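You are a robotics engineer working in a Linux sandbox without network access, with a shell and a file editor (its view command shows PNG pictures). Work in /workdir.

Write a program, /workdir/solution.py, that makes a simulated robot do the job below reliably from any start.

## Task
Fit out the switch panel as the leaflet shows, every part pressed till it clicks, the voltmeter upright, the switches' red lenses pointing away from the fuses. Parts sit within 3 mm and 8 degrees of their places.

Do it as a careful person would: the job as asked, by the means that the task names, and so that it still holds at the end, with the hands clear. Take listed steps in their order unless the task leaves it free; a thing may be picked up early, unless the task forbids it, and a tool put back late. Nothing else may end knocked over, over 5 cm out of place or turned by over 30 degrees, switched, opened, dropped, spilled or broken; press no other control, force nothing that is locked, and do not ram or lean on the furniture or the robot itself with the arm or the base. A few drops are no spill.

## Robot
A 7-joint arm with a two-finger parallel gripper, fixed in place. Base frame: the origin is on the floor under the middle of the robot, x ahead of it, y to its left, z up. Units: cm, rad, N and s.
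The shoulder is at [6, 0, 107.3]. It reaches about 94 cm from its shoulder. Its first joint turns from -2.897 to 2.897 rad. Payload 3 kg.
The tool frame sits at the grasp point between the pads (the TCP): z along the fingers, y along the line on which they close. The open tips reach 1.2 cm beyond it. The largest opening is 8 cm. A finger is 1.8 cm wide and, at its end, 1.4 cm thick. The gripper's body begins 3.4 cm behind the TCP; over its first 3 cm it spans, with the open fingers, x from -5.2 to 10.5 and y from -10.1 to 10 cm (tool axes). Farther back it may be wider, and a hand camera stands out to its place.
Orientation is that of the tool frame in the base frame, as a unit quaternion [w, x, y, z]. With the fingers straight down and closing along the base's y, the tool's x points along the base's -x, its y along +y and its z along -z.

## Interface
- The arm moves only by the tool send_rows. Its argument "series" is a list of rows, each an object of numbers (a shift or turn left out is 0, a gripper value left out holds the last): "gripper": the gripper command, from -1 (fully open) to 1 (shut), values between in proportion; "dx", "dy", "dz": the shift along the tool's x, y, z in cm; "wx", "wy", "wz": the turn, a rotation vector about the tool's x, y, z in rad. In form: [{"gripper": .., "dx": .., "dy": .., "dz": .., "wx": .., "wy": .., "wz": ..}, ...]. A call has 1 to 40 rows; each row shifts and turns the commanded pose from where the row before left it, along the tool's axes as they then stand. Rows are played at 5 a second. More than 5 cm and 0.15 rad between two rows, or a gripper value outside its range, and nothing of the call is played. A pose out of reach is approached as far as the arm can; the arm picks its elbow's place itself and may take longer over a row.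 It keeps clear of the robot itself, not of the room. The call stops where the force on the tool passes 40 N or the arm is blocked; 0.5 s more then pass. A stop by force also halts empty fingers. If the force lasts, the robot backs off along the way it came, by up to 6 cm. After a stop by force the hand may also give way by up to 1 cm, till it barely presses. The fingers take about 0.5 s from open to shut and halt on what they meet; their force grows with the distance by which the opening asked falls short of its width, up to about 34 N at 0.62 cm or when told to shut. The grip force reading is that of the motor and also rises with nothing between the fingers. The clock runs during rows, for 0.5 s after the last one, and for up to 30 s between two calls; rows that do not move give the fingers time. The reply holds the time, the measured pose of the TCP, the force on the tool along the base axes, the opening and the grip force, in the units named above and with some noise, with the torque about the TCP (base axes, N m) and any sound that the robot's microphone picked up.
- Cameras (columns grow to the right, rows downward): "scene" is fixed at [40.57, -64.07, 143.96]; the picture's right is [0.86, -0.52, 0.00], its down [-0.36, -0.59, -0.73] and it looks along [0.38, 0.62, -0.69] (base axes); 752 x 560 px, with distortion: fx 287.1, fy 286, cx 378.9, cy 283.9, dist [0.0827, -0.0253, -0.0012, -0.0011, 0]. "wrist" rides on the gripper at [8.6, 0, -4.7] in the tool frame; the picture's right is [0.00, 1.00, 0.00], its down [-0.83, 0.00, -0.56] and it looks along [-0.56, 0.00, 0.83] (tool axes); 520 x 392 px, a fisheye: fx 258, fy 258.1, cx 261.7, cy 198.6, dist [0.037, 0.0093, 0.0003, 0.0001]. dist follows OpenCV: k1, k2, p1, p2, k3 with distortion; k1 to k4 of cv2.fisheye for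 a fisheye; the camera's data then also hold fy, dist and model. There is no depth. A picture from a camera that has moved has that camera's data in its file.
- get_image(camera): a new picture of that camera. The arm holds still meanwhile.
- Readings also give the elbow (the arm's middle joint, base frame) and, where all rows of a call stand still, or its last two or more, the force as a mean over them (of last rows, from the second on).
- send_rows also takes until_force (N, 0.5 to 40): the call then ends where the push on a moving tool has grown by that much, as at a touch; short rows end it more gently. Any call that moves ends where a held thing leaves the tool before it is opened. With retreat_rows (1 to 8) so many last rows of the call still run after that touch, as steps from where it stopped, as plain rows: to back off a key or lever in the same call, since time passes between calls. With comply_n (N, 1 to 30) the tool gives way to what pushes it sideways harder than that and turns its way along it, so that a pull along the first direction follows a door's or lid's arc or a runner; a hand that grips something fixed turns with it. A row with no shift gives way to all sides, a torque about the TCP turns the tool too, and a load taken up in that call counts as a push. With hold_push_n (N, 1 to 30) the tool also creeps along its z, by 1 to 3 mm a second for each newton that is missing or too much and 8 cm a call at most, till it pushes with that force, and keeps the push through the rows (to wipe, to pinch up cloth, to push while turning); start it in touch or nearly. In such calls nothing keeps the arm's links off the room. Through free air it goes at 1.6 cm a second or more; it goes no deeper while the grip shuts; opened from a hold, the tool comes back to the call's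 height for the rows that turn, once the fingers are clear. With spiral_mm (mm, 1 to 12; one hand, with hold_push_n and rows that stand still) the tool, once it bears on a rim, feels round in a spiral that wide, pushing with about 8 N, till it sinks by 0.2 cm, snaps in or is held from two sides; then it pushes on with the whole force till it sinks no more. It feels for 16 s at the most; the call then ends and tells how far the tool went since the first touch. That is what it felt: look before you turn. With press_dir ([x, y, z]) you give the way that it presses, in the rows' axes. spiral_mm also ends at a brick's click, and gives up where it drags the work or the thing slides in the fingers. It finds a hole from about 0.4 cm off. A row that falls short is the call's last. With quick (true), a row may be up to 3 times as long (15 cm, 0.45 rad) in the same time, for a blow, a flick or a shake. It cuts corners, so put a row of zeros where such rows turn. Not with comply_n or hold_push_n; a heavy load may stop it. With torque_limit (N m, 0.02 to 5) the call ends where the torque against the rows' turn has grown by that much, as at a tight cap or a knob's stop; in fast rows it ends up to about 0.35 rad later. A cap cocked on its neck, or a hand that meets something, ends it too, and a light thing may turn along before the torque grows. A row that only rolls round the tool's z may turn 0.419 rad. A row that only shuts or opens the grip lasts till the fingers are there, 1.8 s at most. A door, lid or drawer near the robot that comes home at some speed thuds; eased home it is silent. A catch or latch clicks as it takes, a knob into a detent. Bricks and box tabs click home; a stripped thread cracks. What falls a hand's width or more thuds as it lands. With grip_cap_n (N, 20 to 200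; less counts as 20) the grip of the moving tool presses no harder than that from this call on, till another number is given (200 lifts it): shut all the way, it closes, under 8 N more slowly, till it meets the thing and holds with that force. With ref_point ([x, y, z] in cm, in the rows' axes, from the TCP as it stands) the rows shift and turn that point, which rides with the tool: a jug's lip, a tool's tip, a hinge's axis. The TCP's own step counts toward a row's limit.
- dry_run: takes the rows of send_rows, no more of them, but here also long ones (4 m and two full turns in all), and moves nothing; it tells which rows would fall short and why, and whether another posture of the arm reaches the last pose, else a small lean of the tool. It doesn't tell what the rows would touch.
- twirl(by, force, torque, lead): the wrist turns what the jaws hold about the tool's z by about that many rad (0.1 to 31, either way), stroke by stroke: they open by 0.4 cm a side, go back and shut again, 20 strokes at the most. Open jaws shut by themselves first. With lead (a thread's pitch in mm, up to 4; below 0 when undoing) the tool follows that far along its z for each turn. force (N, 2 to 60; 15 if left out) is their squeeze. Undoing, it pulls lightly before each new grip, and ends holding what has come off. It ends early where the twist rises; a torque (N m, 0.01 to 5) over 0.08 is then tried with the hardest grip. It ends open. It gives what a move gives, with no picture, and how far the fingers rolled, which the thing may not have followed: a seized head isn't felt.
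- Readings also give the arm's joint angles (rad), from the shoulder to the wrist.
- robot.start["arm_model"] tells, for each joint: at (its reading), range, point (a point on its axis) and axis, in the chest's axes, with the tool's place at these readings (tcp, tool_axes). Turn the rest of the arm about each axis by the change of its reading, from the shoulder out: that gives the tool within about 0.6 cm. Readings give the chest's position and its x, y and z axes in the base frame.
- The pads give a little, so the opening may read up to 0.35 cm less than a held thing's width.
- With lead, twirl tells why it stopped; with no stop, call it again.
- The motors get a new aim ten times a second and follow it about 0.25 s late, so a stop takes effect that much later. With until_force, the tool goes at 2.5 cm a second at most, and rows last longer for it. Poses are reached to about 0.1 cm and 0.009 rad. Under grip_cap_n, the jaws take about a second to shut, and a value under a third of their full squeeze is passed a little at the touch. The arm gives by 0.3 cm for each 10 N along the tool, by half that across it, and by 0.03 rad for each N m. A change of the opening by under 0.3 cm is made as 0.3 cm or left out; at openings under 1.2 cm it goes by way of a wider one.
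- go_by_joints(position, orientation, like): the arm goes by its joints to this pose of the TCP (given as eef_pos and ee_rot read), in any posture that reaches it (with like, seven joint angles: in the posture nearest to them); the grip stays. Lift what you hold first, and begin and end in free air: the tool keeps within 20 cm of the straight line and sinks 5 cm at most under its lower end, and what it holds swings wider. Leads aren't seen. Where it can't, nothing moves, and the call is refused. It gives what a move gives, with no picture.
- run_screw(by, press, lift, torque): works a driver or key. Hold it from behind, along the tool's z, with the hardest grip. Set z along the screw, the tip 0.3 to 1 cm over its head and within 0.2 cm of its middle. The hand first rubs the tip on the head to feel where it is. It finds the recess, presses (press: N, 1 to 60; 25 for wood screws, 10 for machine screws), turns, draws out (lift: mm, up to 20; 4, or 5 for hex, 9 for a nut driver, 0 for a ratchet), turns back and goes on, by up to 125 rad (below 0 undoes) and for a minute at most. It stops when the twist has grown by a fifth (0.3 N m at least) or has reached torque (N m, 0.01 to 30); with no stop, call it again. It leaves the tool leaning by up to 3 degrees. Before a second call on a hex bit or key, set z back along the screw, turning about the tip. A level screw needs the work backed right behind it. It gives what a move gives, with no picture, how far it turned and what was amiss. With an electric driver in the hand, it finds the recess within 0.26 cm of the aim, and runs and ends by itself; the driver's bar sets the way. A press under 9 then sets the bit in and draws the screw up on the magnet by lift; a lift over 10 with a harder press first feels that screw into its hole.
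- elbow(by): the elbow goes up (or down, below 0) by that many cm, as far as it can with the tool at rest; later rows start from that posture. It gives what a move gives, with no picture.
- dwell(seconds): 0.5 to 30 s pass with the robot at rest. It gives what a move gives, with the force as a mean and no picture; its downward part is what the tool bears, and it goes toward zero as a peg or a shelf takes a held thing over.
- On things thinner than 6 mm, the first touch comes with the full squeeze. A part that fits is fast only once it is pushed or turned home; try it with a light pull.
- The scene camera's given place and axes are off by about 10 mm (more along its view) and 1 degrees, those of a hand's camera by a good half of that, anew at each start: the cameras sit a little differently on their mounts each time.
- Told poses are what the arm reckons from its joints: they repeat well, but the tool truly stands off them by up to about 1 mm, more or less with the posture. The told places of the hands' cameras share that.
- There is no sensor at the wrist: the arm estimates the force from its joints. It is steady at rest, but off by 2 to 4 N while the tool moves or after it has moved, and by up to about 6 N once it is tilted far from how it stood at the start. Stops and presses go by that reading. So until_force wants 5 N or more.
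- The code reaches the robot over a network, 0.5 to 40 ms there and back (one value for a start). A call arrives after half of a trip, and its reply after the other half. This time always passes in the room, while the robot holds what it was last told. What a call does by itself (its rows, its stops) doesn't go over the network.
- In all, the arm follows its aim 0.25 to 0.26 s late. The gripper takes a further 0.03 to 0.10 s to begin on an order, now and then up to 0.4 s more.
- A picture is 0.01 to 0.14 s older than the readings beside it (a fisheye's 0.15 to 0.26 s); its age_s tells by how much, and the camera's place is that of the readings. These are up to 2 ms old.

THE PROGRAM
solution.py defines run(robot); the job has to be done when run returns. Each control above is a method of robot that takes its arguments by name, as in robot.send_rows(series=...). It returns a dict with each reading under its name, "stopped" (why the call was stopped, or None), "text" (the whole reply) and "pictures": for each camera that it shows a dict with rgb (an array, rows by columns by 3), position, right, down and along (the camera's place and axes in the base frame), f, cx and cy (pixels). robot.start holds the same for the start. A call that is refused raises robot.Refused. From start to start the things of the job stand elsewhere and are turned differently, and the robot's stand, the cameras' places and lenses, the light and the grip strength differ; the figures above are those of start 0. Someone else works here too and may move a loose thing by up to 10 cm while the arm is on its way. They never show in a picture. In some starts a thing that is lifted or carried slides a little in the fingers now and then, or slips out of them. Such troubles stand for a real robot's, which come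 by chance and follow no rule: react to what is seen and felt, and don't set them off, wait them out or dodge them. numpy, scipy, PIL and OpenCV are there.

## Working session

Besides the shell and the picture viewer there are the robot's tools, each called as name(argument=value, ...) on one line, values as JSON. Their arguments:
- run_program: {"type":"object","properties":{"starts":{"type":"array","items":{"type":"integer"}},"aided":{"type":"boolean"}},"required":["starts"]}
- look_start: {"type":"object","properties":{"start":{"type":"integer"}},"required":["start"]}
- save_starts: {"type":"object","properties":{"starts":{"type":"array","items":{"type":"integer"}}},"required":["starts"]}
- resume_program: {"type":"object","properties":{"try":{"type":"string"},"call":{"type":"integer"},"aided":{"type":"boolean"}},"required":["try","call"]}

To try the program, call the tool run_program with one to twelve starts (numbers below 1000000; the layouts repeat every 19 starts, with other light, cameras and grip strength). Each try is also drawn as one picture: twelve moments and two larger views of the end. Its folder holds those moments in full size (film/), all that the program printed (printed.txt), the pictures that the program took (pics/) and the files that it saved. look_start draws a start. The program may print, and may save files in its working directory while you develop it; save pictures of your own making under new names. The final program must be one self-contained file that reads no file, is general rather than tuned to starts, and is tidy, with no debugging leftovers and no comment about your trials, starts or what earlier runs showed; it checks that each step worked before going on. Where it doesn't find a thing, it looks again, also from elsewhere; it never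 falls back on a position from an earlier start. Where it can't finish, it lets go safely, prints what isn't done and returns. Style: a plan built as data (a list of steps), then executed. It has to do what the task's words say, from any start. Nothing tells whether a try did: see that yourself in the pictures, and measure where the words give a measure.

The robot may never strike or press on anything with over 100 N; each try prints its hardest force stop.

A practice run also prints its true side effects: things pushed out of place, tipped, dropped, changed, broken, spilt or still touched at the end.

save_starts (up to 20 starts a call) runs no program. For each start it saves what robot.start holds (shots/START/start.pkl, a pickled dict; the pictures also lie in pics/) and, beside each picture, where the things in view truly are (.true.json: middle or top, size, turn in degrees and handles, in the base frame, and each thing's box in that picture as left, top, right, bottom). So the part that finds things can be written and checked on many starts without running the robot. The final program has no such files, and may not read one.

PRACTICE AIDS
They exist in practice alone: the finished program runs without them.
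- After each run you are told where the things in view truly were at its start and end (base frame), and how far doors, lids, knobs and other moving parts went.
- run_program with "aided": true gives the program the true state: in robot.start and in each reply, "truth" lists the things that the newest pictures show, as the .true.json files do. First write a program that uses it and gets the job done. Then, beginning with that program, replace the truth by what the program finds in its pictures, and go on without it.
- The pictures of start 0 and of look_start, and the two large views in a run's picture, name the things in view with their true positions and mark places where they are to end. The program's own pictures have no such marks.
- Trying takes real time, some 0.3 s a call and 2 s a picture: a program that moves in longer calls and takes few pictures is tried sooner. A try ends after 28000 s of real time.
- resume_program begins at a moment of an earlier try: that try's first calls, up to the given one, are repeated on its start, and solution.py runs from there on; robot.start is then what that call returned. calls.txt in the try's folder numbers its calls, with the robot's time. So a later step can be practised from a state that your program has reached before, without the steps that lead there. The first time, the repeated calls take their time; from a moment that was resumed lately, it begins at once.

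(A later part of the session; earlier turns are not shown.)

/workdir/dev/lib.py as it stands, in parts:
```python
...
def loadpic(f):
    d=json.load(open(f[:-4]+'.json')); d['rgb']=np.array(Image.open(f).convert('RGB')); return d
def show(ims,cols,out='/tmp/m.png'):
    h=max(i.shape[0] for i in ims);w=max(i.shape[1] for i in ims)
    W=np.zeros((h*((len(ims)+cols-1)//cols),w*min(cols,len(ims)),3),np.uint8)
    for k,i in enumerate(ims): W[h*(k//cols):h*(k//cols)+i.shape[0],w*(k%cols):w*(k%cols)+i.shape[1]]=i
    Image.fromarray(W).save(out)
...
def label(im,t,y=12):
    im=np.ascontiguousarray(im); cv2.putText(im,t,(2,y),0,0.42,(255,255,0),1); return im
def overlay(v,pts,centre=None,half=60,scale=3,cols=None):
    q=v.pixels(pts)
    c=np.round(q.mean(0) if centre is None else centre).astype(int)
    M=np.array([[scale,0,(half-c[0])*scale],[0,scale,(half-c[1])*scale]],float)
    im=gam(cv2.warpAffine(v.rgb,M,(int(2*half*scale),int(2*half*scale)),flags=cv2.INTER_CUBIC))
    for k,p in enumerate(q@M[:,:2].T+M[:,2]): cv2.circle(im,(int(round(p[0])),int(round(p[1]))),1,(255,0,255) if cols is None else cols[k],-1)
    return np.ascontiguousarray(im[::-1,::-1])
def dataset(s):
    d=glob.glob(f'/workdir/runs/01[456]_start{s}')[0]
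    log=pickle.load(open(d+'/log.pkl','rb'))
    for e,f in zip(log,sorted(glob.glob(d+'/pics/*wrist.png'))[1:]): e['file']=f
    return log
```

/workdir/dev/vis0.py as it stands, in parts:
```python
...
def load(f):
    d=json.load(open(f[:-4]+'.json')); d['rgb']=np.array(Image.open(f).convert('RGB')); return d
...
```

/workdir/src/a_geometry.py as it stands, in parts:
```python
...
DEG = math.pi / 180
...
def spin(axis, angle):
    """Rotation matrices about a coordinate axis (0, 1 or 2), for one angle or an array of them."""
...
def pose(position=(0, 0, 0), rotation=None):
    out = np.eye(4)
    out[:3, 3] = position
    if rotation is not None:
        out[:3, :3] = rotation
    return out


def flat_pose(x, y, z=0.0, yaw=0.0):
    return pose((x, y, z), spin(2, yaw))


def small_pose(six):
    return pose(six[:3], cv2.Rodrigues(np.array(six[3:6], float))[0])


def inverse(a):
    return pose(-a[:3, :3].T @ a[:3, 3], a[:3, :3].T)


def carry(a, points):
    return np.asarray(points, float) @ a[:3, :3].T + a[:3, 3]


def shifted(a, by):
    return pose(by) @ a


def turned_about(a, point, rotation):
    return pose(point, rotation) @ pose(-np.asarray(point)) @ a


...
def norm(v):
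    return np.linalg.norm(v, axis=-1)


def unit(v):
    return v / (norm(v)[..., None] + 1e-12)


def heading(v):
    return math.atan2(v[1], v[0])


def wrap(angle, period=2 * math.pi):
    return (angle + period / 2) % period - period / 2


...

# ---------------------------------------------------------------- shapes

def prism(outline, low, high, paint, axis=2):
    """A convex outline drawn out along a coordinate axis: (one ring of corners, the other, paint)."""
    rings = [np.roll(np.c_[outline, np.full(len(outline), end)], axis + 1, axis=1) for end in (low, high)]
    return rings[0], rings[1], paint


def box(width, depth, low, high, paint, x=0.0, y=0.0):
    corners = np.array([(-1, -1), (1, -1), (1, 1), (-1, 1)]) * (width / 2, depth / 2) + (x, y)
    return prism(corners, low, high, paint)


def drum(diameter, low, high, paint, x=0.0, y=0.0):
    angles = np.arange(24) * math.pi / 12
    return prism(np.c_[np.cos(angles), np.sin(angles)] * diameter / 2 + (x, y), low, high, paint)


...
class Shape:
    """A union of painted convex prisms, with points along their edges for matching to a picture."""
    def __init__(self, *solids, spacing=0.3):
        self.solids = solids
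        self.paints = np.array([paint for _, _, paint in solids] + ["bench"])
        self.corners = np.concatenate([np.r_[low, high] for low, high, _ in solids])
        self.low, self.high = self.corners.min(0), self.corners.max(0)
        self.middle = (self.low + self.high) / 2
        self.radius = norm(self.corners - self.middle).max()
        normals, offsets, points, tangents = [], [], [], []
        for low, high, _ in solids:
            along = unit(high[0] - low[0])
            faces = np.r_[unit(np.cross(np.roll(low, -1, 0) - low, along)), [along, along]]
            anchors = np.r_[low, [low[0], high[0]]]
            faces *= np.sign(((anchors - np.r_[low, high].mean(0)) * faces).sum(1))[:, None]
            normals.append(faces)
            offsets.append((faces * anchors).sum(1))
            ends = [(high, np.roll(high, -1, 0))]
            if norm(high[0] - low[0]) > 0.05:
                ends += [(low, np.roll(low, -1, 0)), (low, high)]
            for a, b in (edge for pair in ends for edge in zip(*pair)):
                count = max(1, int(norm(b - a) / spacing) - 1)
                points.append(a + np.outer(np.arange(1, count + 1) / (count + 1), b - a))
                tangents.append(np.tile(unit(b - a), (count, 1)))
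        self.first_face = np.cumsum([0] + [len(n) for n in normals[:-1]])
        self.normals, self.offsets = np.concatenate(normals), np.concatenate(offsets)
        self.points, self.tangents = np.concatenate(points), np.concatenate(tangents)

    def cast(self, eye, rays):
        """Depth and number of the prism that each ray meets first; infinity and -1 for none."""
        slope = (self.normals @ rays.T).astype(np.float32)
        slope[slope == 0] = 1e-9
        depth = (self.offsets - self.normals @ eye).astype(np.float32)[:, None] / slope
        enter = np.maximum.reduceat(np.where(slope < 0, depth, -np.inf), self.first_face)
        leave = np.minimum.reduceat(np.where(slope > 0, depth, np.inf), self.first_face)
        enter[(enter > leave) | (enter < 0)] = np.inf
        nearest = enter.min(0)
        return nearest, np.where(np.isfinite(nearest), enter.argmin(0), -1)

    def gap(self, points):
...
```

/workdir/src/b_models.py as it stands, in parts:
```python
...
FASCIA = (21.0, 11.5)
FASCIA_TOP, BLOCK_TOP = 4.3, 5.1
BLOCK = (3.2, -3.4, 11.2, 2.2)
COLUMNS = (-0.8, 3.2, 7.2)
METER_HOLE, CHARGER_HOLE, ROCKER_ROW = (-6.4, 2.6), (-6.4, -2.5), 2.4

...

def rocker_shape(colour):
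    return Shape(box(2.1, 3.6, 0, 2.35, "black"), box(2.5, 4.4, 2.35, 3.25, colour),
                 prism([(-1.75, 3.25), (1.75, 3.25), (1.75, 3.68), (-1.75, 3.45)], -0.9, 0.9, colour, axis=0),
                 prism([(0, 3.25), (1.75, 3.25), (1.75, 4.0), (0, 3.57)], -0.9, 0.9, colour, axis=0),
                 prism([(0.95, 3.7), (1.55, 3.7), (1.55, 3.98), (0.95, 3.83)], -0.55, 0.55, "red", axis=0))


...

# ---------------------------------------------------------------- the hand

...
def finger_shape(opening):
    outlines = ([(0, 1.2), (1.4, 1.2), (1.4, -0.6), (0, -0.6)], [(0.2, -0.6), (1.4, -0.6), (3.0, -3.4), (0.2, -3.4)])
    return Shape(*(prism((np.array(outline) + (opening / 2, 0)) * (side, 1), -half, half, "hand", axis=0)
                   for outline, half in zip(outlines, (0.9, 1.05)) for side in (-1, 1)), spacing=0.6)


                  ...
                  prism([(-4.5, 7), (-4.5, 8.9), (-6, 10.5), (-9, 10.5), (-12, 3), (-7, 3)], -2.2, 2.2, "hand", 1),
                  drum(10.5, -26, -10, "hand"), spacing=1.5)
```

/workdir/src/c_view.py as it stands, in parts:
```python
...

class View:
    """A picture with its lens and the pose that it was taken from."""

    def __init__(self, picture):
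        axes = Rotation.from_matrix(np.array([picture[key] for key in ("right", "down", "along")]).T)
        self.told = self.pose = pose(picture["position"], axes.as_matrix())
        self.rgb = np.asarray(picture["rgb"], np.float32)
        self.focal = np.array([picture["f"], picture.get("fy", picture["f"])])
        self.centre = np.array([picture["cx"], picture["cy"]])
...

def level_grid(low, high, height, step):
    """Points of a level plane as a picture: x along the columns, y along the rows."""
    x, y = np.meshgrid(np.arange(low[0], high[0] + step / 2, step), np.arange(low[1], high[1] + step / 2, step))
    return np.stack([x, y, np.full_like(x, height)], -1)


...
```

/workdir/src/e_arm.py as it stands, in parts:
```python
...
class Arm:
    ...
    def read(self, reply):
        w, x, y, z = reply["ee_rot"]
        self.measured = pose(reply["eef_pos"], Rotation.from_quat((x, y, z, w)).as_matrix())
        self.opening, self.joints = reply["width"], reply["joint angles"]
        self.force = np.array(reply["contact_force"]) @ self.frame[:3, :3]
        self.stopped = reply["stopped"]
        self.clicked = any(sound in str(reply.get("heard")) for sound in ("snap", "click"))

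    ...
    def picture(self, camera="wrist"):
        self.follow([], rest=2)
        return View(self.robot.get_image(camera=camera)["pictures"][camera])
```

```bash
cd /workdir; python3 - <<'EOF'
p='src/a_geometry.py'; s=open(p).read()
s=s.replace('''        self.paints = np.array([paint for _, _, paint in solids] + ["bench"])
''','''        self.paints = np.array([PAINT[paint] for _, _, paint in solids])
''')
s=s.replace('''# ---------------------------------------------------------------- shapes
''','''# ---------------------------------------------------------------- shapes

# How each paint looks against the bench top around it, as logarithms: brightness, red and blue over green.
LOOKS = {
    "bench": (0, 0, 0), "hand": (0, 0, 0), "wood": (0.3, 0.4, -0.35), "navy": (-0.9, 0.05, 0.4),
    "grey": (0.1, 0.1, 0.1), "black": (-1.2, 0.2, 0), "white": (0.4, 0.15, -0.1), "yellow": (0, 0.4, -1.5),
    "green": (-0.5, -1, -0.5), "orange": (0, 0.7, -1.2), "red": (-0.5, 1.5, 0), "blue": (-0.2, -1, 0.5),
    "metal": (0, 0.15, -0.1), "display": (0.4, 0.1, -0.2), "port": (-0.6, -0.4, 0.4), "clear": (0.15, 0, 0),
}
PAINT = {name: number for number, name in enumerate(LOOKS)}

''')
s=s.replace('''        nearest = enter.min(0)
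        return nearest, np.where(np.isfinite(nearest), enter.argmin(0), -1)
''','''        return enter.min(0), self.paints[enter.argmin(0)]
''').replace('"""Depth and number of the prism that each ray meets first; infinity and -1 for none."""','"""Depth and paint of what each ray meets first; the depth is infinite where it meets nothing."""')
s+='''

def first_hit(things, eye, rays):
    """Depth and paint of what each ray meets first among (shape, pose) pairs, else of the bench."""
    depth, paint = np.full(len(rays), np.inf), np.full(len(rays), PAINT["bench"])
    for shape, at in things:
        near = np.flatnonzero(norm(np.cross(rays, carry(at, shape.middle) - eye)) < shape.radius)
        if len(near):
            hit, colour = shape.cast(carry(inverse(at), eye), rays[near] @ at[:3, :3])
            first = hit < depth[near]
            depth[near[first]], paint[near[first]] = hit[first], colour[first]
    return depth, paint
'''
open(p,'w').write(s)

p='src/b_models.py'; s=open(p).read()
a=s.index('METER_HOLE, CHARGER_HOLE'); b=s.index('def rocker_shape')
s=s[:a]+'''METER_HOLE, CHARGER_HOLE, ROCKER_ROW = (-6.4, 2.7), (-6.4, -2.5), 2.4

CRADLE = Shape(box(23.5, 14.0, 0, 4.05, "wood"), box(26.8, 15.0, 0, 0.3, "wood"),
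               box(*FASCIA, 4.05, FASCIA_TOP - 0.002, "wood"))
FACE = Shape(box(FASCIA[0] + 0.08, FASCIA[1] + 0.08, FASCIA_TOP - 0.002, FASCIA_TOP - 0.001, "navy"),
             box(4.58, 2.7, FASCIA_TOP - 0.001, FASCIA_TOP, "wood", *METER_HOLE),
             drum(2.92, FASCIA_TOP - 0.001, FASCIA_TOP, "wood", *CHARGER_HOLE),
             *(box(2.19, 3.8, FASCIA_TOP - 0.001, FASCIA_TOP, "wood", x, ROCKER_ROW) for x in COLUMNS),
             box(*BLOCK[2:], FASCIA_TOP, BLOCK_TOP, "grey", *BLOCK[:2]), spacing=0.45)
LEAFLET = Shape(prism([(0, 0), (15, 26.5), (19.5, 0)], -21, 21, "white", axis=0), spacing=2.0)
EXTRACTION_PIPE = box(19, 24, 20, 70, "black", 32.5, 30)


'''+s[b:]
s=s.replace('drum(10.5, -26, -10, "hand")','drum(10.5, -30, -10, "hand")')
open(p,'w').write(s)

p='src/c_view.py'; s=open(p).read()
a=s.index('class View'); b=s.index('def level_grid')
s=s[:a]+'''def look_of(rgb):
    """Logarithms of the brightness and of red and blue over green."""
    red, green, blue = np.moveaxis(np.log(np.maximum(rgb, 0) + 10), -1, 0)
    return np.stack([np.log(np.maximum(rgb @ np.float32([0.3, 0.55, 0.15]), 0) + 10), red - green, blue - green], -1)


class View:
    """A picture with its lens, the pose that it was taken from and the things that may hide a part in it."""

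    def __init__(self, picture):
        axes = Rotation.from_matrix(np.array([picture[key] for key in ("right", "down", "along")]).T)
        self.told = self.pose = pose(picture["position"], axes.as_matrix())
        self.rgb = np.asarray(picture["rgb"], np.float32)
        self.light = (self.rgb / 255) ** 2.2
        self.focal = np.array([picture["f"], picture.get("fy", picture["f"])])
        self.centre = np.array([picture["cx"], picture["cy"]])
        self.dist = np.r_[picture.get("dist", []), np.zeros(5)]
        self.fisheye = picture.get("model") == "fisheye"
        self.hand = []

    @property
    def eye(self):
        return self.pose[:3, 3]

    def pixels(self, points):
        """Where points appear in the picture; far outside it for those beyond the lens's field."""
        local = (points - self.eye) @ self.pose[:3, :3]
        side, k = local[..., :2], self.dist
        angle = np.arctan2(norm(side), local[..., 2])
        if self.fisheye:
            flat = unit(side) * (angle * np.polyval([k[3], k[2], k[1], k[0], 1], angle ** 2))[..., None]
        else:
            slope = np.tan(np.minimum(angle, 1.1))
            flat = unit(side) * (slope * np.polyval([k[4], k[1], k[0], 1], slope ** 2))[..., None]
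        return np.where((angle < 1.05)[..., None], self.centre + self.focal * flat, -99.0)

    def covers(self, pixels):
        return ((pixels > 2) & (pixels < np.array(self.rgb.shape[1::-1]) - 3)).all(-1)

    def colours(self, pixels):
        return cv2.remap(self.rgb, pixels.astype(np.float32), None, cv2.INTER_LINEAR)


'''+s[b:]
s+='''

# ---------------------------------------------------------------- fitting edges

EDGE_WEIGHTS = np.array([0.6, 1.0, 1.0])


def find_edges(view, shape, at, others, reach):
    """For the shape's points on visible borders between two paints, the nearest such border in the picture.

    Gives those points, the pixels found, the directions across the borders and whether each was found.
    """
    points, tangents = carry(at, shape.points), shape.tangents @ at[:3, :3].T
    rays, distance = unit(points - view.eye), norm(points - view.eye)
    aside = unit(np.cross(rays, tangents)) * 1.2 / view.focal[0]
    depth, paint = first_hit([(shape, at), *others, *view.hand], view.eye, np.r_[rays - aside, rays + aside, rays + aside / 50])
    depth, paint = depth.reshape(3, -1), paint.reshape(3, -1)
    pixels = view.pixels(points)
    seen = ((paint[0] != paint[1]) & (depth[2] > distance - 0.08) & (paint != PAINT["hand"]).all(0)
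            & (abs((rays * tangents).sum(1)) < 0.95) & view.covers(pixels))
    if not seen.any():
        return np.zeros((0, 3)), np.zeros((0, 2)), np.zeros((0, 2)), np.zeros(0, bool)
    pixels, looks = pixels[seen], np.array([look[:3] for look in LOOKS.values()])
    along = unit(view.pixels(points[seen] + 0.02 * tangents[seen]) - pixels)
    across = along[:, ::-1] * (-1, 1)
    expected = (looks[paint[1, seen]] - looks[paint[0, seen]]) * EDGE_WEIGHTS
    offsets = np.arange(-reach - 2, reach + 2.1, 0.25)
    line = pixels[:, None] + offsets[:, None] * across[:, None]
    light = sum(cv2.remap(view.light, np.float32(line + step * along[:, None]), None, cv2.INTER_CUBIC)
                for step in (-1.3, 0, 1.3)).clip(0) / 3
    slope = norm(gaussian_filter1d(light, 2.5, axis=1, order=1))
    look = gaussian_filter1d(look_of(255 * light ** (1 / 2.2)), 2.0, axis=1) * EDGE_WEIGHTS
    step = look[:, 16:] - look[:, :-16]
    agreement = (step * unit(expected)[:, None]).sum(-1)
    strength = np.minimum(agreement / norm(expected)[:, None], 1) * (agreement > 0.45 * norm(step))
    before, slope, after, offsets = slope[:, 7:-9], slope[:, 8:-8], slope[:, 9:-7], offsets[8:-8]
    merit = (strength > 0.15) * (slope >= before) * (slope >= after) * np.sqrt(strength.clip(0) * slope)
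    best = np.arange(len(pixels)), (merit * np.exp(-0.5 * (offsets / reach) ** 2)).argmax(1)
    peak = 0.125 * (before - after)[best] / np.minimum((before - 2 * slope + after)[best], -1e-9)
    return shape.points[seen], pixels + (offsets[best[1]] + peak.clip(-0.2, 0.2))[:, None] * across, across, merit[best] > 0


def fit_edges(views, shape, others, arrange, spreads, reaches):
    """Fit a few numbers to the edges in pictures; arrange(numbers) sets the views and gives the shape's pose.

    spreads tells how far from 0 each number may be. Gives the numbers and the share of the edges that agree.
    """
    numbers, share = np.zeros(len(spreads)), 0.0
    for reach in reaches:
        at = arrange(numbers)
        edges = [find_edges(view, shape, at, others, reach) for view in views]
        found = np.concatenate([edge[3] for edge in edges])
        if found.sum() < 8:
            return numbers, 0.0

        def misses(trial):
            placed = arrange(trial)
            return np.concatenate([((view.pixels(carry(placed, points)) - pixels) * across).sum(1)
                                   for view, (points, pixels, across, _) in zip(views, edges)])[found]

        miss = misses(numbers)
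        slopes = np.array([misses(numbers + 1e-4 * step) - miss for step in np.eye(len(numbers))]).T / 1e-4
        change, stiffness = np.zeros(len(numbers)), (2.0 / np.asarray(spreads)) ** 2
        for scale in np.array([1, 0.6, 0.4, 0.3, 0.25]) * reach:
            weighted = slopes.T / (1 + ((miss + slopes @ change) / scale) ** 2)
            change = -np.linalg.solve(weighted @ slopes + np.diag(stiffness), weighted @ miss + stiffness * numbers)
        numbers = numbers + change
        share = (abs(misses(numbers)) < 1.2).sum() / len(found)
    return numbers, share


def calibrate(views, frame):
    """The bench frame and the hand camera's offset from its told place that fit all views of the empty panel."""
    hands = [[(shape, inverse(view.pose) @ at) for shape, at in view.hand] for view in views]

    def arrange(numbers):
        for view, hand in zip(views, hands):
            view.pose = inverse(frame @ flat_pose(*numbers[6:])) @ view.told @ small_pose(numbers)
            view.hand = [(shape, view.pose @ at) for shape, at in hand]
        return np.eye(4)

    spreads = (1.5, 1.5, 2.0, 0.03, 0.03, 0.03, 5, 5, 5, 0.2)
    numbers, share = fit_edges(views, FACE, [(CRADLE, np.eye(4))], arrange, spreads, (18, 18, 14, 11, 8, 6, 4, 3, 2, 2))
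    return frame @ flat_pose(*numbers[6:]), small_pose(numbers), share
'''
open(p,'w').write(s)
EOF
cat >> dev/lib.py <<'EOF'
def dview(e,F,M=np.eye(4)):
    v=View(loadpic(e['file'])); v.pose=inverse(F)@v.told@M
    v.hand=[(finger_shape(round(e['opening'],1)),inverse(F)@e['measured'])]; return v
EOF
cat > /tmp/t.py <<'EOF'
exec(open('/workdir/dev/lib.py').read())
C={}
for s in range(19):
    L=dataset(s);F0=L[0]['frame'];out=[]
    for sel in (range(5),range(11)):
        t0=time.time();F,M,sh=calibrate([dview(L[i],F0) for i in sel],F0)
        tr=[t for t in L[0]['truth'] if 'fascia' in t['name']][0]
        err=np.r_[F[:2,3]-tr['centre'][:2],F[2,3]-74,wrap(heading(F[:2,0])-tr['yaw']*DEG)/DEG]
        out+=[M[:3,3].round(2),err.round(2),round(sh,2)]
    C[s]=F,M
    print(s,*out,'%.1f'%(time.time()-t0))
pickle.dump(C,open('/workdir/dev/cal.pkl','wb'))
EOF
python3 /tmp/t.py
```

```text
0 [ 0.48 -0.27  0.56] [ 0.02 -0.08  0.02  0.04] 0.88 [ 0.54 -0.23  0.57] [ 0.02 -0.08  0.01  0.02] 0.85 1.8
1 [-0.    0.17  0.95] [ 0.02 -0.02 -0.05 -0.69] 0.89 [-0.02  0.23  0.95] [ 0.02 -0.01 -0.05 -0.09] 0.85 1.9
2 [0.47 0.13 1.46] [-0.09  0.03  0.12  0.42] 0.93 [0.53 0.19 1.47] [-0.09  0.03  0.11  0.  ] 0.87 1.6
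3 [ 0.05  0.62 -0.39] [ 0.03 -0.04  0.14  0.02] 0.91 [ 0.09  0.66 -0.4 ] [ 0.03 -0.05  0.14  0.  ] 0.86 1.8
4 [0.58 0.57 1.09] [-0.   -0.14 -0.01  0.02] 0.88 [0.61 0.63 1.09] [ 0.   -0.14 -0.01  0.02] 0.84 1.4
5 [ 0.34 -0.36  0.7 ] [-0.02  0.07 -0.02  0.25] 0.86 [ 0.39 -0.29  0.7 ] [-0.02  0.07 -0.01  0.04] 0.82 1.6
6 [ 0.09 -0.47 -0.86] [-0.02 -0.01  0.04 -0.01] 0.89 [ 0.15 -0.44 -0.86] [-0.01 -0.01  0.04  0.02] 0.88 1.9
7 [ 0.55 -0.7   0.33] [0.08 0.   0.11 0.19] 0.91 [ 0.6  -0.67  0.34] [0.08 0.   0.11 0.  ] 0.88 1.5
8 [0.63 0.08 0.61] [-0.06 -0.06  0.13 -0.44] 0.92 [0.6  0.14 0.61] [-0.06 -0.06  0.13  0.03] 0.87 1.6
9 [ 0.11  0.38 -0.8 ] [ 0.03 -0.07  0.06 -0.05] 0.92 [ 0.13  0.42 -0.81] [ 0.03 -0.07  0.07  0.03] 0.88 1.4
10 [-0.15 -0.02 -0.5 ] [ 0.04 -0.09  0.04  0.36] 0.89 [-0.08  0.02 -0.5 ] [ 0.04 -0.09  0.04 -0.03] 0.85 1.7
11 [ 0.25  0.12 -0.02] [-0.02 -0.04  0.04 -0.15] 0.93 [ 0.27  0.22 -0.05] [-0.02 -0.04  0.06  0.03] 0.89 1.4
12 [-0.46  0.27 -0.36] [-0.16  0.03 -0.01  0.02] 0.9 [-0.43  0.33 -0.36] [-0.15  0.02 -0.02  0.  ] 0.86 1.4
13 [-0.06  0.4   1.  ] [-0.07 -0.04 -0.02  0.68] 0.92 [0.02 0.45 1.  ] [-0.06 -0.04 -0.01  0.  ] 0.86 1.5
14 [ 0.24 -0.05 -0.31] [-0.04 -0.08  0.02  0.14] 0.92 [ 0.29  0.01 -0.3 ] [-0.04 -0.08  0.   -0.01] 0.88 1.5
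15 [ 0.22 -0.07 -0.79] [-0.03 -0.14  0.11  0.36] 0.93 [ 0.29 -0.03 -0.81] [-0.03 -0.14  0.11 -0.09] 0.89 1.5
16 [ 0.2  -0.67 -0.38] [-0.04 -0.07  0.01  0.01] 0.91 [ 0.23 -0.62 -0.39] [-0.03 -0.07  0.01 -0.04] 0.86 1.3
17 [ 0.51  0.1  -0.06] [ 0.04 -0.02 -0.01  0.62] 0.88 [ 0.64  0.14 -0.04] [ 0.05 -0.02 -0.01 -0.05] 0.85 1.2
18 [-0.24  0.27 -0.82] [-0.01  0.13  0.08  0.09] 0.88 [-0.18  0.31 -0.8 ] [-0.    0.12  0.06  0.02] 0.88 1.1
```

```bash
cd /workdir; cat > /tmp/t.py <<'EOF'
exec(open('/workdir/dev/lib.py').read())
C=pickle.load(open('/workdir/dev/cal.pkl','rb'));R=[]
for s in range(19):
    L=dataset(s);F,M=C[s]
    views=[dview(e,F,M) for e in L[:11]]; c0=views[0].centre.copy(); f0=views[0].focal.copy()
    def arrange(n):
        for v in views: v.pose=inverse(F@flat_pose(*n[6:10]))@v.told@M@small_pose(n); v.centre=c0+n[10:12]; v.focal=f0*(1+n[12])
        return np.eye(4)
    n,sh=fit_edges(views,FACE,[(CRADLE,np.eye(4))],arrange,(1.5,1.5,2,.03,.03,.03,5,5,5,.2,20,20,.1),(3,2,2))
    R.append(n); print(s,n[:3].round(2),n[10:],round(sh,2))
print(np.median(R,0),np.std(R,0))
EOF
python3 /tmp/t.py
```

```text
0 [-0.02 -0.02 -0.05] [-1.531 -0.907  0.002] 0.86
1 [ 0.02 -0.02 -0.04] [ 0.753 -1.14   0.002] 0.86
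2 [-0.02 -0.02 -0.03] [-0.986 -0.626  0.001] 0.88
3 [-0.01  0.    0.01] [-0.678 -0.068 -0.   ] 0.89
4 [-0.   -0.   -0.03] [-0.197  0.266  0.001] 0.86
5 [-0.01 -0.01 -0.02] [-0.724 -0.734  0.001] 0.83
6 [-0.03  0.   -0.04] [-1.825  0.552  0.001] 0.88
7 [-0.03 -0.02 -0.03] [-1.521 -0.374  0.001] 0.89
8 [-0.02 -0.01 -0.06] [-0.807  0.003  0.002] 0.89
9 [-0.02 -0.01 -0.03] [-0.915 -0.409  0.001] 0.9
10 [-0.03 -0.   -0.03] [-1.362 -0.045  0.001] 0.84
11 [-0.   -0.01 -0.02] [-0.115 -0.387  0.001] 0.9
12 [-0.02  0.01 -0.01] [-0.824  0.507  0.   ] 0.86
13 [ 0.   -0.01 -0.05] [-0.075 -0.088  0.002] 0.87
14 [-0.02 -0.01 -0.04] [-1.62  -0.023  0.001] 0.89
15 [-0.03 -0.   -0.01] [-1.728 -0.498  0.   ] 0.9
16 [-0.02 -0.01 -0.03] [-0.96  -0.307  0.001] 0.86
17 [-0.03 -0.01 -0.02] [-1.375 -0.473  0.001] 0.87
18 [-0.03 -0.01 -0.03] [-1.422 -0.387  0.001] 0.89
[-0.017 -0.01  -0.03   0.001 -0.003 -0.    -0.002  0.    -0.001  0.    -0.96  -0.374  0.001] [0.012 0.008 0.017 0.001 0.002 0.    0.001 0.001 0.005 0.    0.655 0.428 0.001]
```

```bash
cd /workdir; sed -i 's/self.centre = np.array(\[picture\["cx"\], picture\["cy"\]\])/self.centre = np.array([picture["cx"], picture["cy"]]) - 0.5/' src/c_view.py
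python3 - <<'EOF'
p='src/b_models.py'; s=open(p).read()
a=s.index('def rocker_shape'); b=s.index('# ---------------------------------------------------------------- the hand')
s=s[:a]+'''@dataclass(eq=False)
class Part:
    """A part of the kit. Its frame has the origin under its middle, and z up when it is fitted."""
    name: str
    shape: Shape
    paint: str          # what tells it from the other parts
    seat: np.ndarray    # its pose in the panel
    rests: tuple        # the ways it can lie on the bench, as (axis, degrees) from upright; the usual ones first
    usual: int = 1
    symmetry: int = 1   # how many turns about z look and fit alike
    pose: np.ndarray = None
    fitted: bool = False

    def resting(self, rest, x=0.0, y=0.0, yaw=0.0, floor=0.0):
        """Its pose when it lies that way with its middle over x, y."""
        rotation = spin(2, yaw) @ spin(rest[0], rest[1] * DEG)
        middle, lowest = rotation @ self.shape.middle, (self.shape.corners @ rotation[2]).min()
        return pose((x - middle[0], y - middle[1], floor - lowest), rotation)

    @property
    def middle(self):
        return carry(self.pose, self.shape.middle)


UPRIGHT, UPSIDE_DOWN = (0, 0), (0, 180)


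def voltmeter():
    shape = Shape(box(4.4, 2.45, 0, 2.05, "black"), box(4.9, 3.0, 2.05, 2.8, "black"),
                  box(4.2, 2.0, 2.8, 2.81, "display", y=0.22), drum(0.4, 2.8, 2.81, "red", 1.87, -1.13))
    return Part("voltmeter", shape, "display", flat_pose(*METER_HOLE, FASCIA_TOP - 2.05),
                (UPRIGHT, (0, 82.4), (0, -82.4), (1, 83), (1, -83), UPSIDE_DOWN))


def charger():
    shape = Shape(drum(2.8, 0, 2.5, "grey"), drum(3.7, 2.5, 3.5, "grey"),
                  *(box(1.35, 0.55, 3.5, 3.51, "port", y=y) for y in (-0.5, 0.5)))
    return Part("charger", shape, "port", flat_pose(*CHARGER_HOLE, FASCIA_TOP - 2.5),
                (UPRIGHT, (0, 79.8), (1, 79.8), UPSIDE_DOWN), symmetry=2)


def rocker(colour, column):
    shape = Shape(box(2.1, 3.6, 0, 2.35, "black"), box(2.5, 4.4, 2.35, 3.25, colour),
                  prism([(-1.75, 3.25), (1.75, 3.25), (1.75, 3.68), (-1.75, 3.45)], -0.9, 0.9, colour, axis=0),
                  prism([(0, 3.25), (1.75, 3.25), (1.75, 4.0), (0, 3.57)], -0.9, 0.9, colour, axis=0),
                  prism([(0.95, 3.7), (1.55, 3.7), (1.55, 3.98), (0.95, 3.83)], -0.55, 0.55, "red", axis=0))
    return Part(f"{colour} switch", shape, colour, flat_pose(COLUMNS[column], ROCKER_ROW, FASCIA_TOP - 2.35),
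                ((1, 85.1), (1, -85.1), UPRIGHT, (0, 80.3), (0, -80.3), (0, 171)), usual=3)


def fuse(colour, column):
    shape = Shape(box(1.85, 0.5, 0.65, 1.7, colour), box(1.95, 0.6, 1.7, 1.95, colour),
                  *(box(0.55, 0.07, 0, 0.65, "metal", x) for x in (-0.455, 0.455)), spacing=0.2)
    return Part(f"{colour} fuse", shape, colour, flat_pose(COLUMNS[column], BLOCK[1], BLOCK_TOP - 0.68),
                ((0, 87.3), (1, 87.3), UPSIDE_DOWN), symmetry=2)


def dust_cap():
    shape = Shape(drum(4.4, 0, 1.25, "black"), drum(2.1, 1.25, 2.1, "black"))
    return Part("dust cap", shape, "black", flat_pose(*CHARGER_HOLE, FASCIA_TOP + 0.08),
                (UPRIGHT, UPSIDE_DOWN, (0, 143.5)), symmetry=24)


def cover():
    return Part("fuse cover", Shape(box(11.8, 2.8, 0, 2.5, "clear")), "clear", flat_pose(*BLOCK[:2], FASCIA_TOP),
                (UPRIGHT,), symmetry=2)


'''+s[b:]
open(p,'w').write(s)
EOF
cat >> dev/lib.py <<'EOF'
TRUE_NAME={'voltmeter':'voltmeter','charger':'charger','yellow switch':'yellow rocker','green switch':'green rocker','white switch':'white rocker','orange fuse':'orange blade','red fuse':'red blade','blue fuse':'blue blade','dust cap':'dust cap','fuse cover':'fuse cover'}
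def allparts(): return [voltmeter(),charger(),rocker('yellow',0),rocker('green',1),rocker('white',2),fuse('orange',0),fuse('red',1),fuse('blue',2),dust_cap(),cover()]
def truth_of(part,truth,F):
    for t in truth or []:
        if TRUE_NAME[part.name] in t['name']: return carry(inverse(F),t['centre']),t['yaw']*DEG-heading(F[:2,0]),t['tilt']
PANEL=[(CRADLE,np.eye(4)),(FACE,np.eye(4))]
def cal(): return pickle.load(open('/workdir/dev/cal.pkl','rb'))
EOF
cat > /tmp/t.py <<'EOF'
exec(open('/workdir/dev/lib.py').read())
C={}
for s in range(19):
    L=dataset(s);F0=L[0]['frame']
    C[s]=calibrate([dview(e,F0) for e in L[:11]],F0)[:2]
pickle.dump(C,open('/workdir/dev/cal.pkl','wb'))
parts=allparts(); D=[];ims={p.name:[] for p in parts}
for s in range(19):
    L=dataset(s);F,M=C[s]
    for e in L[5:]:
        v=dview(e,F,M)
        for p in parts:
            t=truth_of(p,e['truth'],F)
            if t is None or not v.covers(v.pixels(t[0])) or norm(t[0]-v.eye)>36: continue
            close=e['tag'] in TRUE_NAME[p.name] or TRUE_NAME[p.name] in e['tag']
            if not close and e['tag']!='survey': continue
            if 'switch' in p.name: H=[p.resting(p.rests[0],*t[0][:2],t[1]+math.pi),p.resting(p.rests[1],*t[0][:2],t[1])]
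            elif 'fuse' in p.name and 'cover' not in p.name: H=[p.resting(p.rests[0],*t[0][:2],t[1]+k*math.pi) for k in (0,1)]
            else: H=[p.resting(p.rests[0],*t[0][:2],t[1])]
            R=[]
            for h in H:
                mid=carry(h,p.shape.middle)
                arr=lambda n:turned_about(shifted(h,(n[0],n[1],0)),mid,spin(2,n[2]))
                n,sh=fit_edges([v],p.shape,PANEL,arr,(0.3,0.3,0.05),(3,2)); R.append((sh,arr(n),n))
            sh,h,n=max(R,key=lambda r:r[0])
            D.append(dict(s=s,e=e,name=p.name,pose=h,share=sh,close=close,n=n))
            if close:
                pts,px,ac,fo=find_edges(v,p.shape,h,PANEL,2)
                if len(pts): ims[p.name].append(label(overlay(v,carry(h,pts),half=p.shape.radius*19+8,scale=95/(p.shape.radius*19+8),cols=[(255,0,255) if f else (0,255,255) for f in fo])[:188,:188],'%d %.2f'%(s,sh)))
pickle.dump(D,open('/workdir/dev/poses.pkl','wb'))
for p in parts:
    for c in (True,False):
        d=[x for x in D if x['name']==p.name and x['close']==c]
        print(p.name,c,len(d),np.percentile([x['share'] for x in d],[5,25,50]).round(2),np.std([x['n'] for x in d],0))
show(sum([ims[k][:10] for k in ('voltmeter','charger','yellow switch','white switch','blue fuse','dust cap','fuse cover')],[]),10)
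EOF
time python3 /tmp/t.py
```

```text
voltmeter True 19 [0.7  0.72 0.75] [0.06  0.066 0.007]
voltmeter False 48 [0.72 0.81 0.86] [0.074 0.071 0.006]
charger True 19 [0.55 0.64 0.67] [0.069 0.059 0.002]
charger False 41 [0.53 0.65 0.77] [0.075 0.064 0.002]
yellow switch True 19 [0.6  0.64 0.78] [0.067 0.063 0.007]
yellow switch False 46 [0.73 0.82 0.87] [0.072 0.065 0.011]
green switch True 19 [0.58 0.67 0.82] [0.075 0.061 0.013]
green switch False 45 [0.68 0.82 0.87] [0.076 0.05  0.01 ]
white switch True 18 [0.53 0.73 0.81] [0.068 0.055 0.01 ]
white switch False 39 [0.15 0.77 0.86] [0.075 0.066 0.01 ]
orange fuse True 19 [0.51 0.7  0.73] [0.072 0.062 0.003]
orange fuse False 41 [0.57 0.68 0.72] [0.073 0.075 0.004]
red fuse True 19 [0.62 0.7  0.73] [0.068 0.071 0.004]
red fuse False 49 [0.54 0.64 0.76] [0.056 0.071 0.004]
blue fuse True 19 [0.49 0.65 0.77] [0.081 0.059 0.003]
blue fuse False 45 [0.47 0.61 0.67] [0.081 0.064 0.004]
dust cap True 19 [0.67 0.73 0.76] [0.068 0.059 0.003]
dust cap False 44 [0.86 0.93 0.97] [0.08  0.077 0.002]
fuse cover True 19 [0.48 0.55 0.7 ] [0.063 0.055 0.007]
fuse cover False 40 [0.42 0.56 0.68] [0.097 0.073 0.02 ]
real	0m44.329s
user	0m43.957s
sys	0m0.331s
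```

View /tmp/m.png

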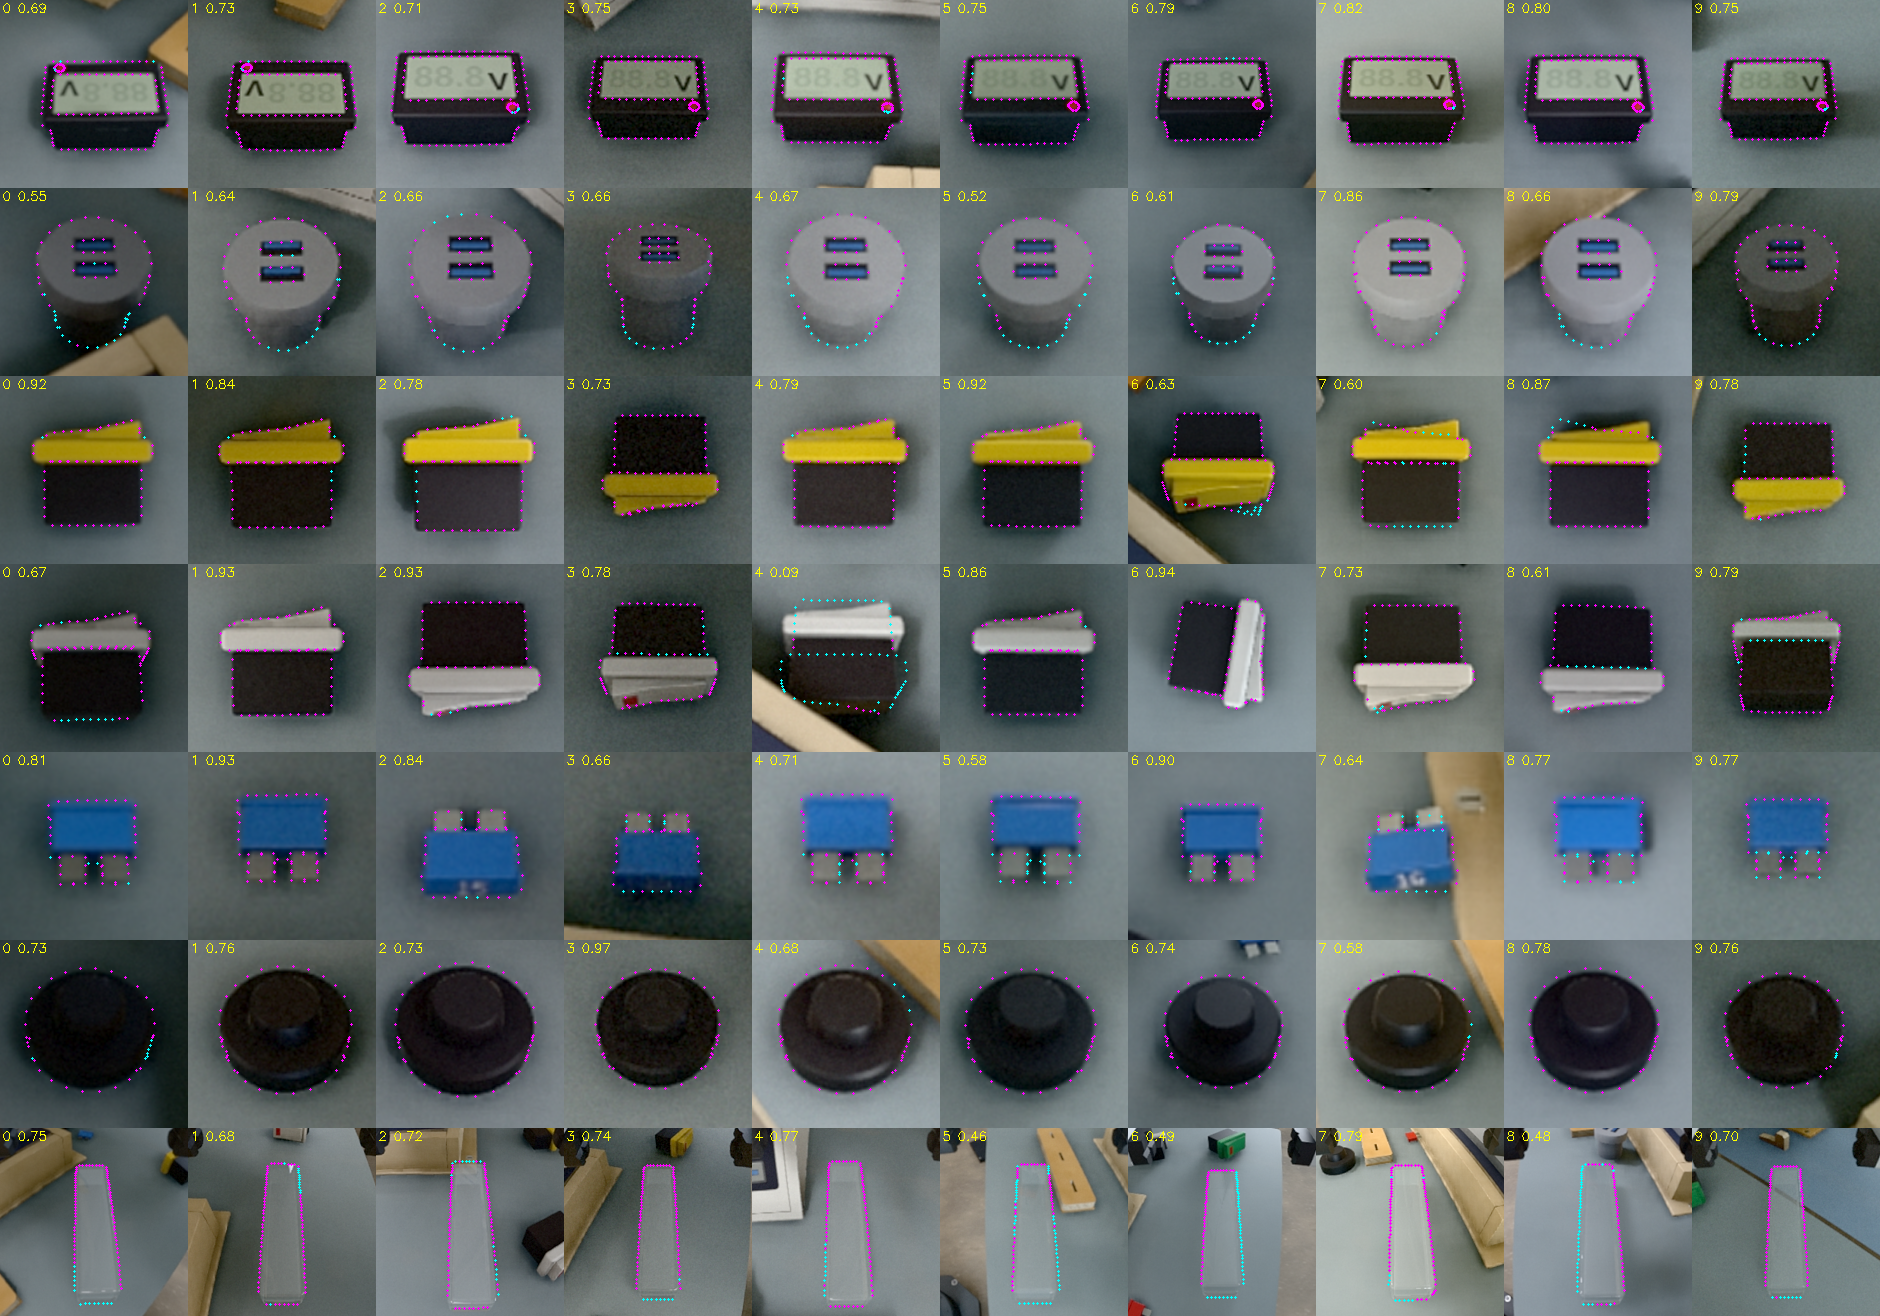

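```bash
cd /workdir; cat > /tmp/t.py <<'EOF'
exec(open('/workdir/dev/lib.py').read())
C=cal();D=pickle.load(open('/workdir/dev/poses.pkl','rb'))
def f_fuse(g,c): return Shape(box(g['bw'],g['bt'],g['b0'],g['b1'],c),box(g['lw'],g['lt'],g['b1'],g['h'],c),*(box(g['kw'],0.07,g['k0'],g['b0'],'metal',x*g['kx']) for x in (-1,1)),spacing=0.2)
def f_rock(g,c): return Shape(box(g['bw'],g['bl'],g['z0'],g['z1'],'black'),box(g['zw'],g['zl'],g['z1'],g['z2'],c),prism([(-g['al'],3.2),(g['al'],3.2),(g['al'],g['a2']),(-g['al'],g['a0'])],-0.9,0.9,c,axis=0),prism([(0,3.2),(g['al2'],3.2),(g['al2'],g['a3']),(0,g['a1'])],-0.9,0.9,c,axis=0),prism([(0.95,3.7),(1.55,3.7),(1.55,3.98),(0.95,3.83)],-0.55,0.55,'red',axis=0))
def f_met(g,c): return Shape(box(g['bw'],g['bl'],0,g['z1'],'black'),box(g['zw'],g['zl'],g['z1'],g['h'],'black'),box(g['dw'],g['dl'],g['h'],g['h']+.01,'display',y=g['dy']),drum(g['rd'],g['h'],g['h']+.01,'red',g['rx'],g['ry']))
def f_cha(g,c): return Shape(drum(g['bd'],0,g['z1'],'grey'),drum(g['fd'],g['z1'],g['h'],'grey'),*(box(g['pw'],g['pl'],g['h'],g['h']+.01,'port',y=y*g['py']) for y in (-1,1)))
def f_cap(g,c): return Shape(drum(g['d'],0,g['z1'],'black'),drum(2.1,g['z1'],2.1,'black'))
def f_cov(g,c): return Shape(box(g['w'],g['l'],g['z0'],g['h'],'clear'))
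J={'fuse':(f_fuse,dict(bw=1.85,bt=.5,b0=.65,b1=1.7,lw=1.95,lt=.6,h=1.95,kw=.55,k0=0,kx=.455)),'switch':(f_rock,dict(bw=2.1,bl=3.6,z0=0,z1=2.35,z2=3.25,zw=2.5,zl=4.4,al=1.75,al2=1.75,a0=3.45,a1=3.57,a2=3.68,a3=4.0)),
'voltmeter':(f_met,dict(bw=4.4,bl=2.45,z1=2.05,zw=4.9,zl=3,h=2.8,dw=4.2,dl=2,dy=.22,rd=.4,rx=1.87,ry=-1.13)),'charger':(f_cha,dict(bd=2.8,z1=2.5,fd=3.7,h=3.5,pw=1.35,pl=.55,py=.5)),'cap':(f_cap,dict(d=4.4,z1=1.25)),'cover':(f_cov,dict(w=11.8,l=2.8,h=2.5,z0=0))}
for key,(fn,g) in J.items():
    ds=[d for d in D if d['name'].split()[-1]==key and d['share']>0.55]
    ds=[d for d in ds if d['close']]+[d for d in ds if not d['close']][::2]
    for d in ds: d['v']=dview(d['e'],*C[d['s']])
    g0=dict(g)
    for it in range(3):
        K=list(g);A=np.eye(len(K))*300;b=300*np.array([g[k]-g0[k] for k in K]);sh=[]
        for d in ds:
            c=d['name'].split()[0];S=fn(g,c);v=d['v'];h=d['pose']
            arr=lambda n:turned_about(shifted(h,(n[0],n[1],0)),carry(h,S.middle),spin(2,n[2]))
            n,s_=fit_edges([v],S,PANEL,arr,(0.3,0.3,0.05),(2.5,));sh.append(s_)
            pts,px,ac,fo=find_edges(v,S,arr(n),PANEL,2.5)
            idx=[int(norm(S.points-p).argmin()) for p in pts]
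            res=lambda P,nn:((v.pixels(carry(arr(nn),P))-px)*ac).sum(1)[fo]
            r=res(pts,n);Jp=np.array([(res(pts,n+1e-4*e)-r)/1e-4 for e in np.eye(3)]).T
            cols=[]
            for k in K:
                for eps in (1e-4,-1e-4):
                    S2=fn(dict(g,**{k:g[k]+eps}),c)
                    if len(S2.points)==len(S.points): break
                cols.append((res(S2.points[idx],n)-r)/eps if len(S2.points)==len(S.points) else 0*r)
            Jg=np.array(cols).T;w=1/(1+(r/0.6)**2)
            Pj=np.diag(w)-(Jp*w[:,None])@np.linalg.solve(Jp.T@(Jp*w[:,None])+np.eye(3),(Jp*w[:,None]).T)
            A+=Jg.T@Pj@Jg;b+=Jg.T@Pj@r;d['pose']=arr(n)
        for k,x in zip(K,-np.linalg.solve(A,b)): g[k]+=x
    print(key,round(np.median(sh),2),{k:round(float(x),2) for k,x in g.items()})
    for d in ds: del d['v']
EOF
time python3 /tmp/t.py
```

```text
fuse 0.79 {'bw': 1.78, 'bt': 0.42, 'b0': 0.67, 'b1': 1.7, 'lw': 1.86, 'lt': 0.51, 'h': 1.92, 'kw': 0.53, 'k0': 0.01, 'kx': 0.46}
switch 0.92 {'bw': 2.07, 'bl': 3.67, 'z0': 0.06, 'z1': 2.47, 'z2': 3.22, 'zw': 2.33, 'zl': 4.32, 'al': 1.78, 'al2': 1.77, 'a0': 3.48, 'a1': 3.59, 'a2': 3.78, 'a3': 3.98}
voltmeter 0.96 {'bw': 4.48, 'bl': 2.57, 'z1': 1.97, 'zw': 4.87, 'zl': 2.95, 'h': 2.78, 'dw': 4.01, 'dl': 1.89, 'dy': 0.21, 'rd': 0.3, 'rx': 1.82, 'ry': -1.1}
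charger 0.78 {'bd': 2.89, 'z1': 2.4, 'fd': 3.66, 'h': 3.39, 'pw': 1.38, 'pl': 0.63, 'py': 0.5}
cap 0.95 {'d': 4.42, 'z1': 1.08}
cover 0.93 {'w': 11.68, 'l': 2.71, 'h': 2.48, 'z0': 0.17}
real	0m33.408s
user	0m32.925s
sys	0m0.645s
```

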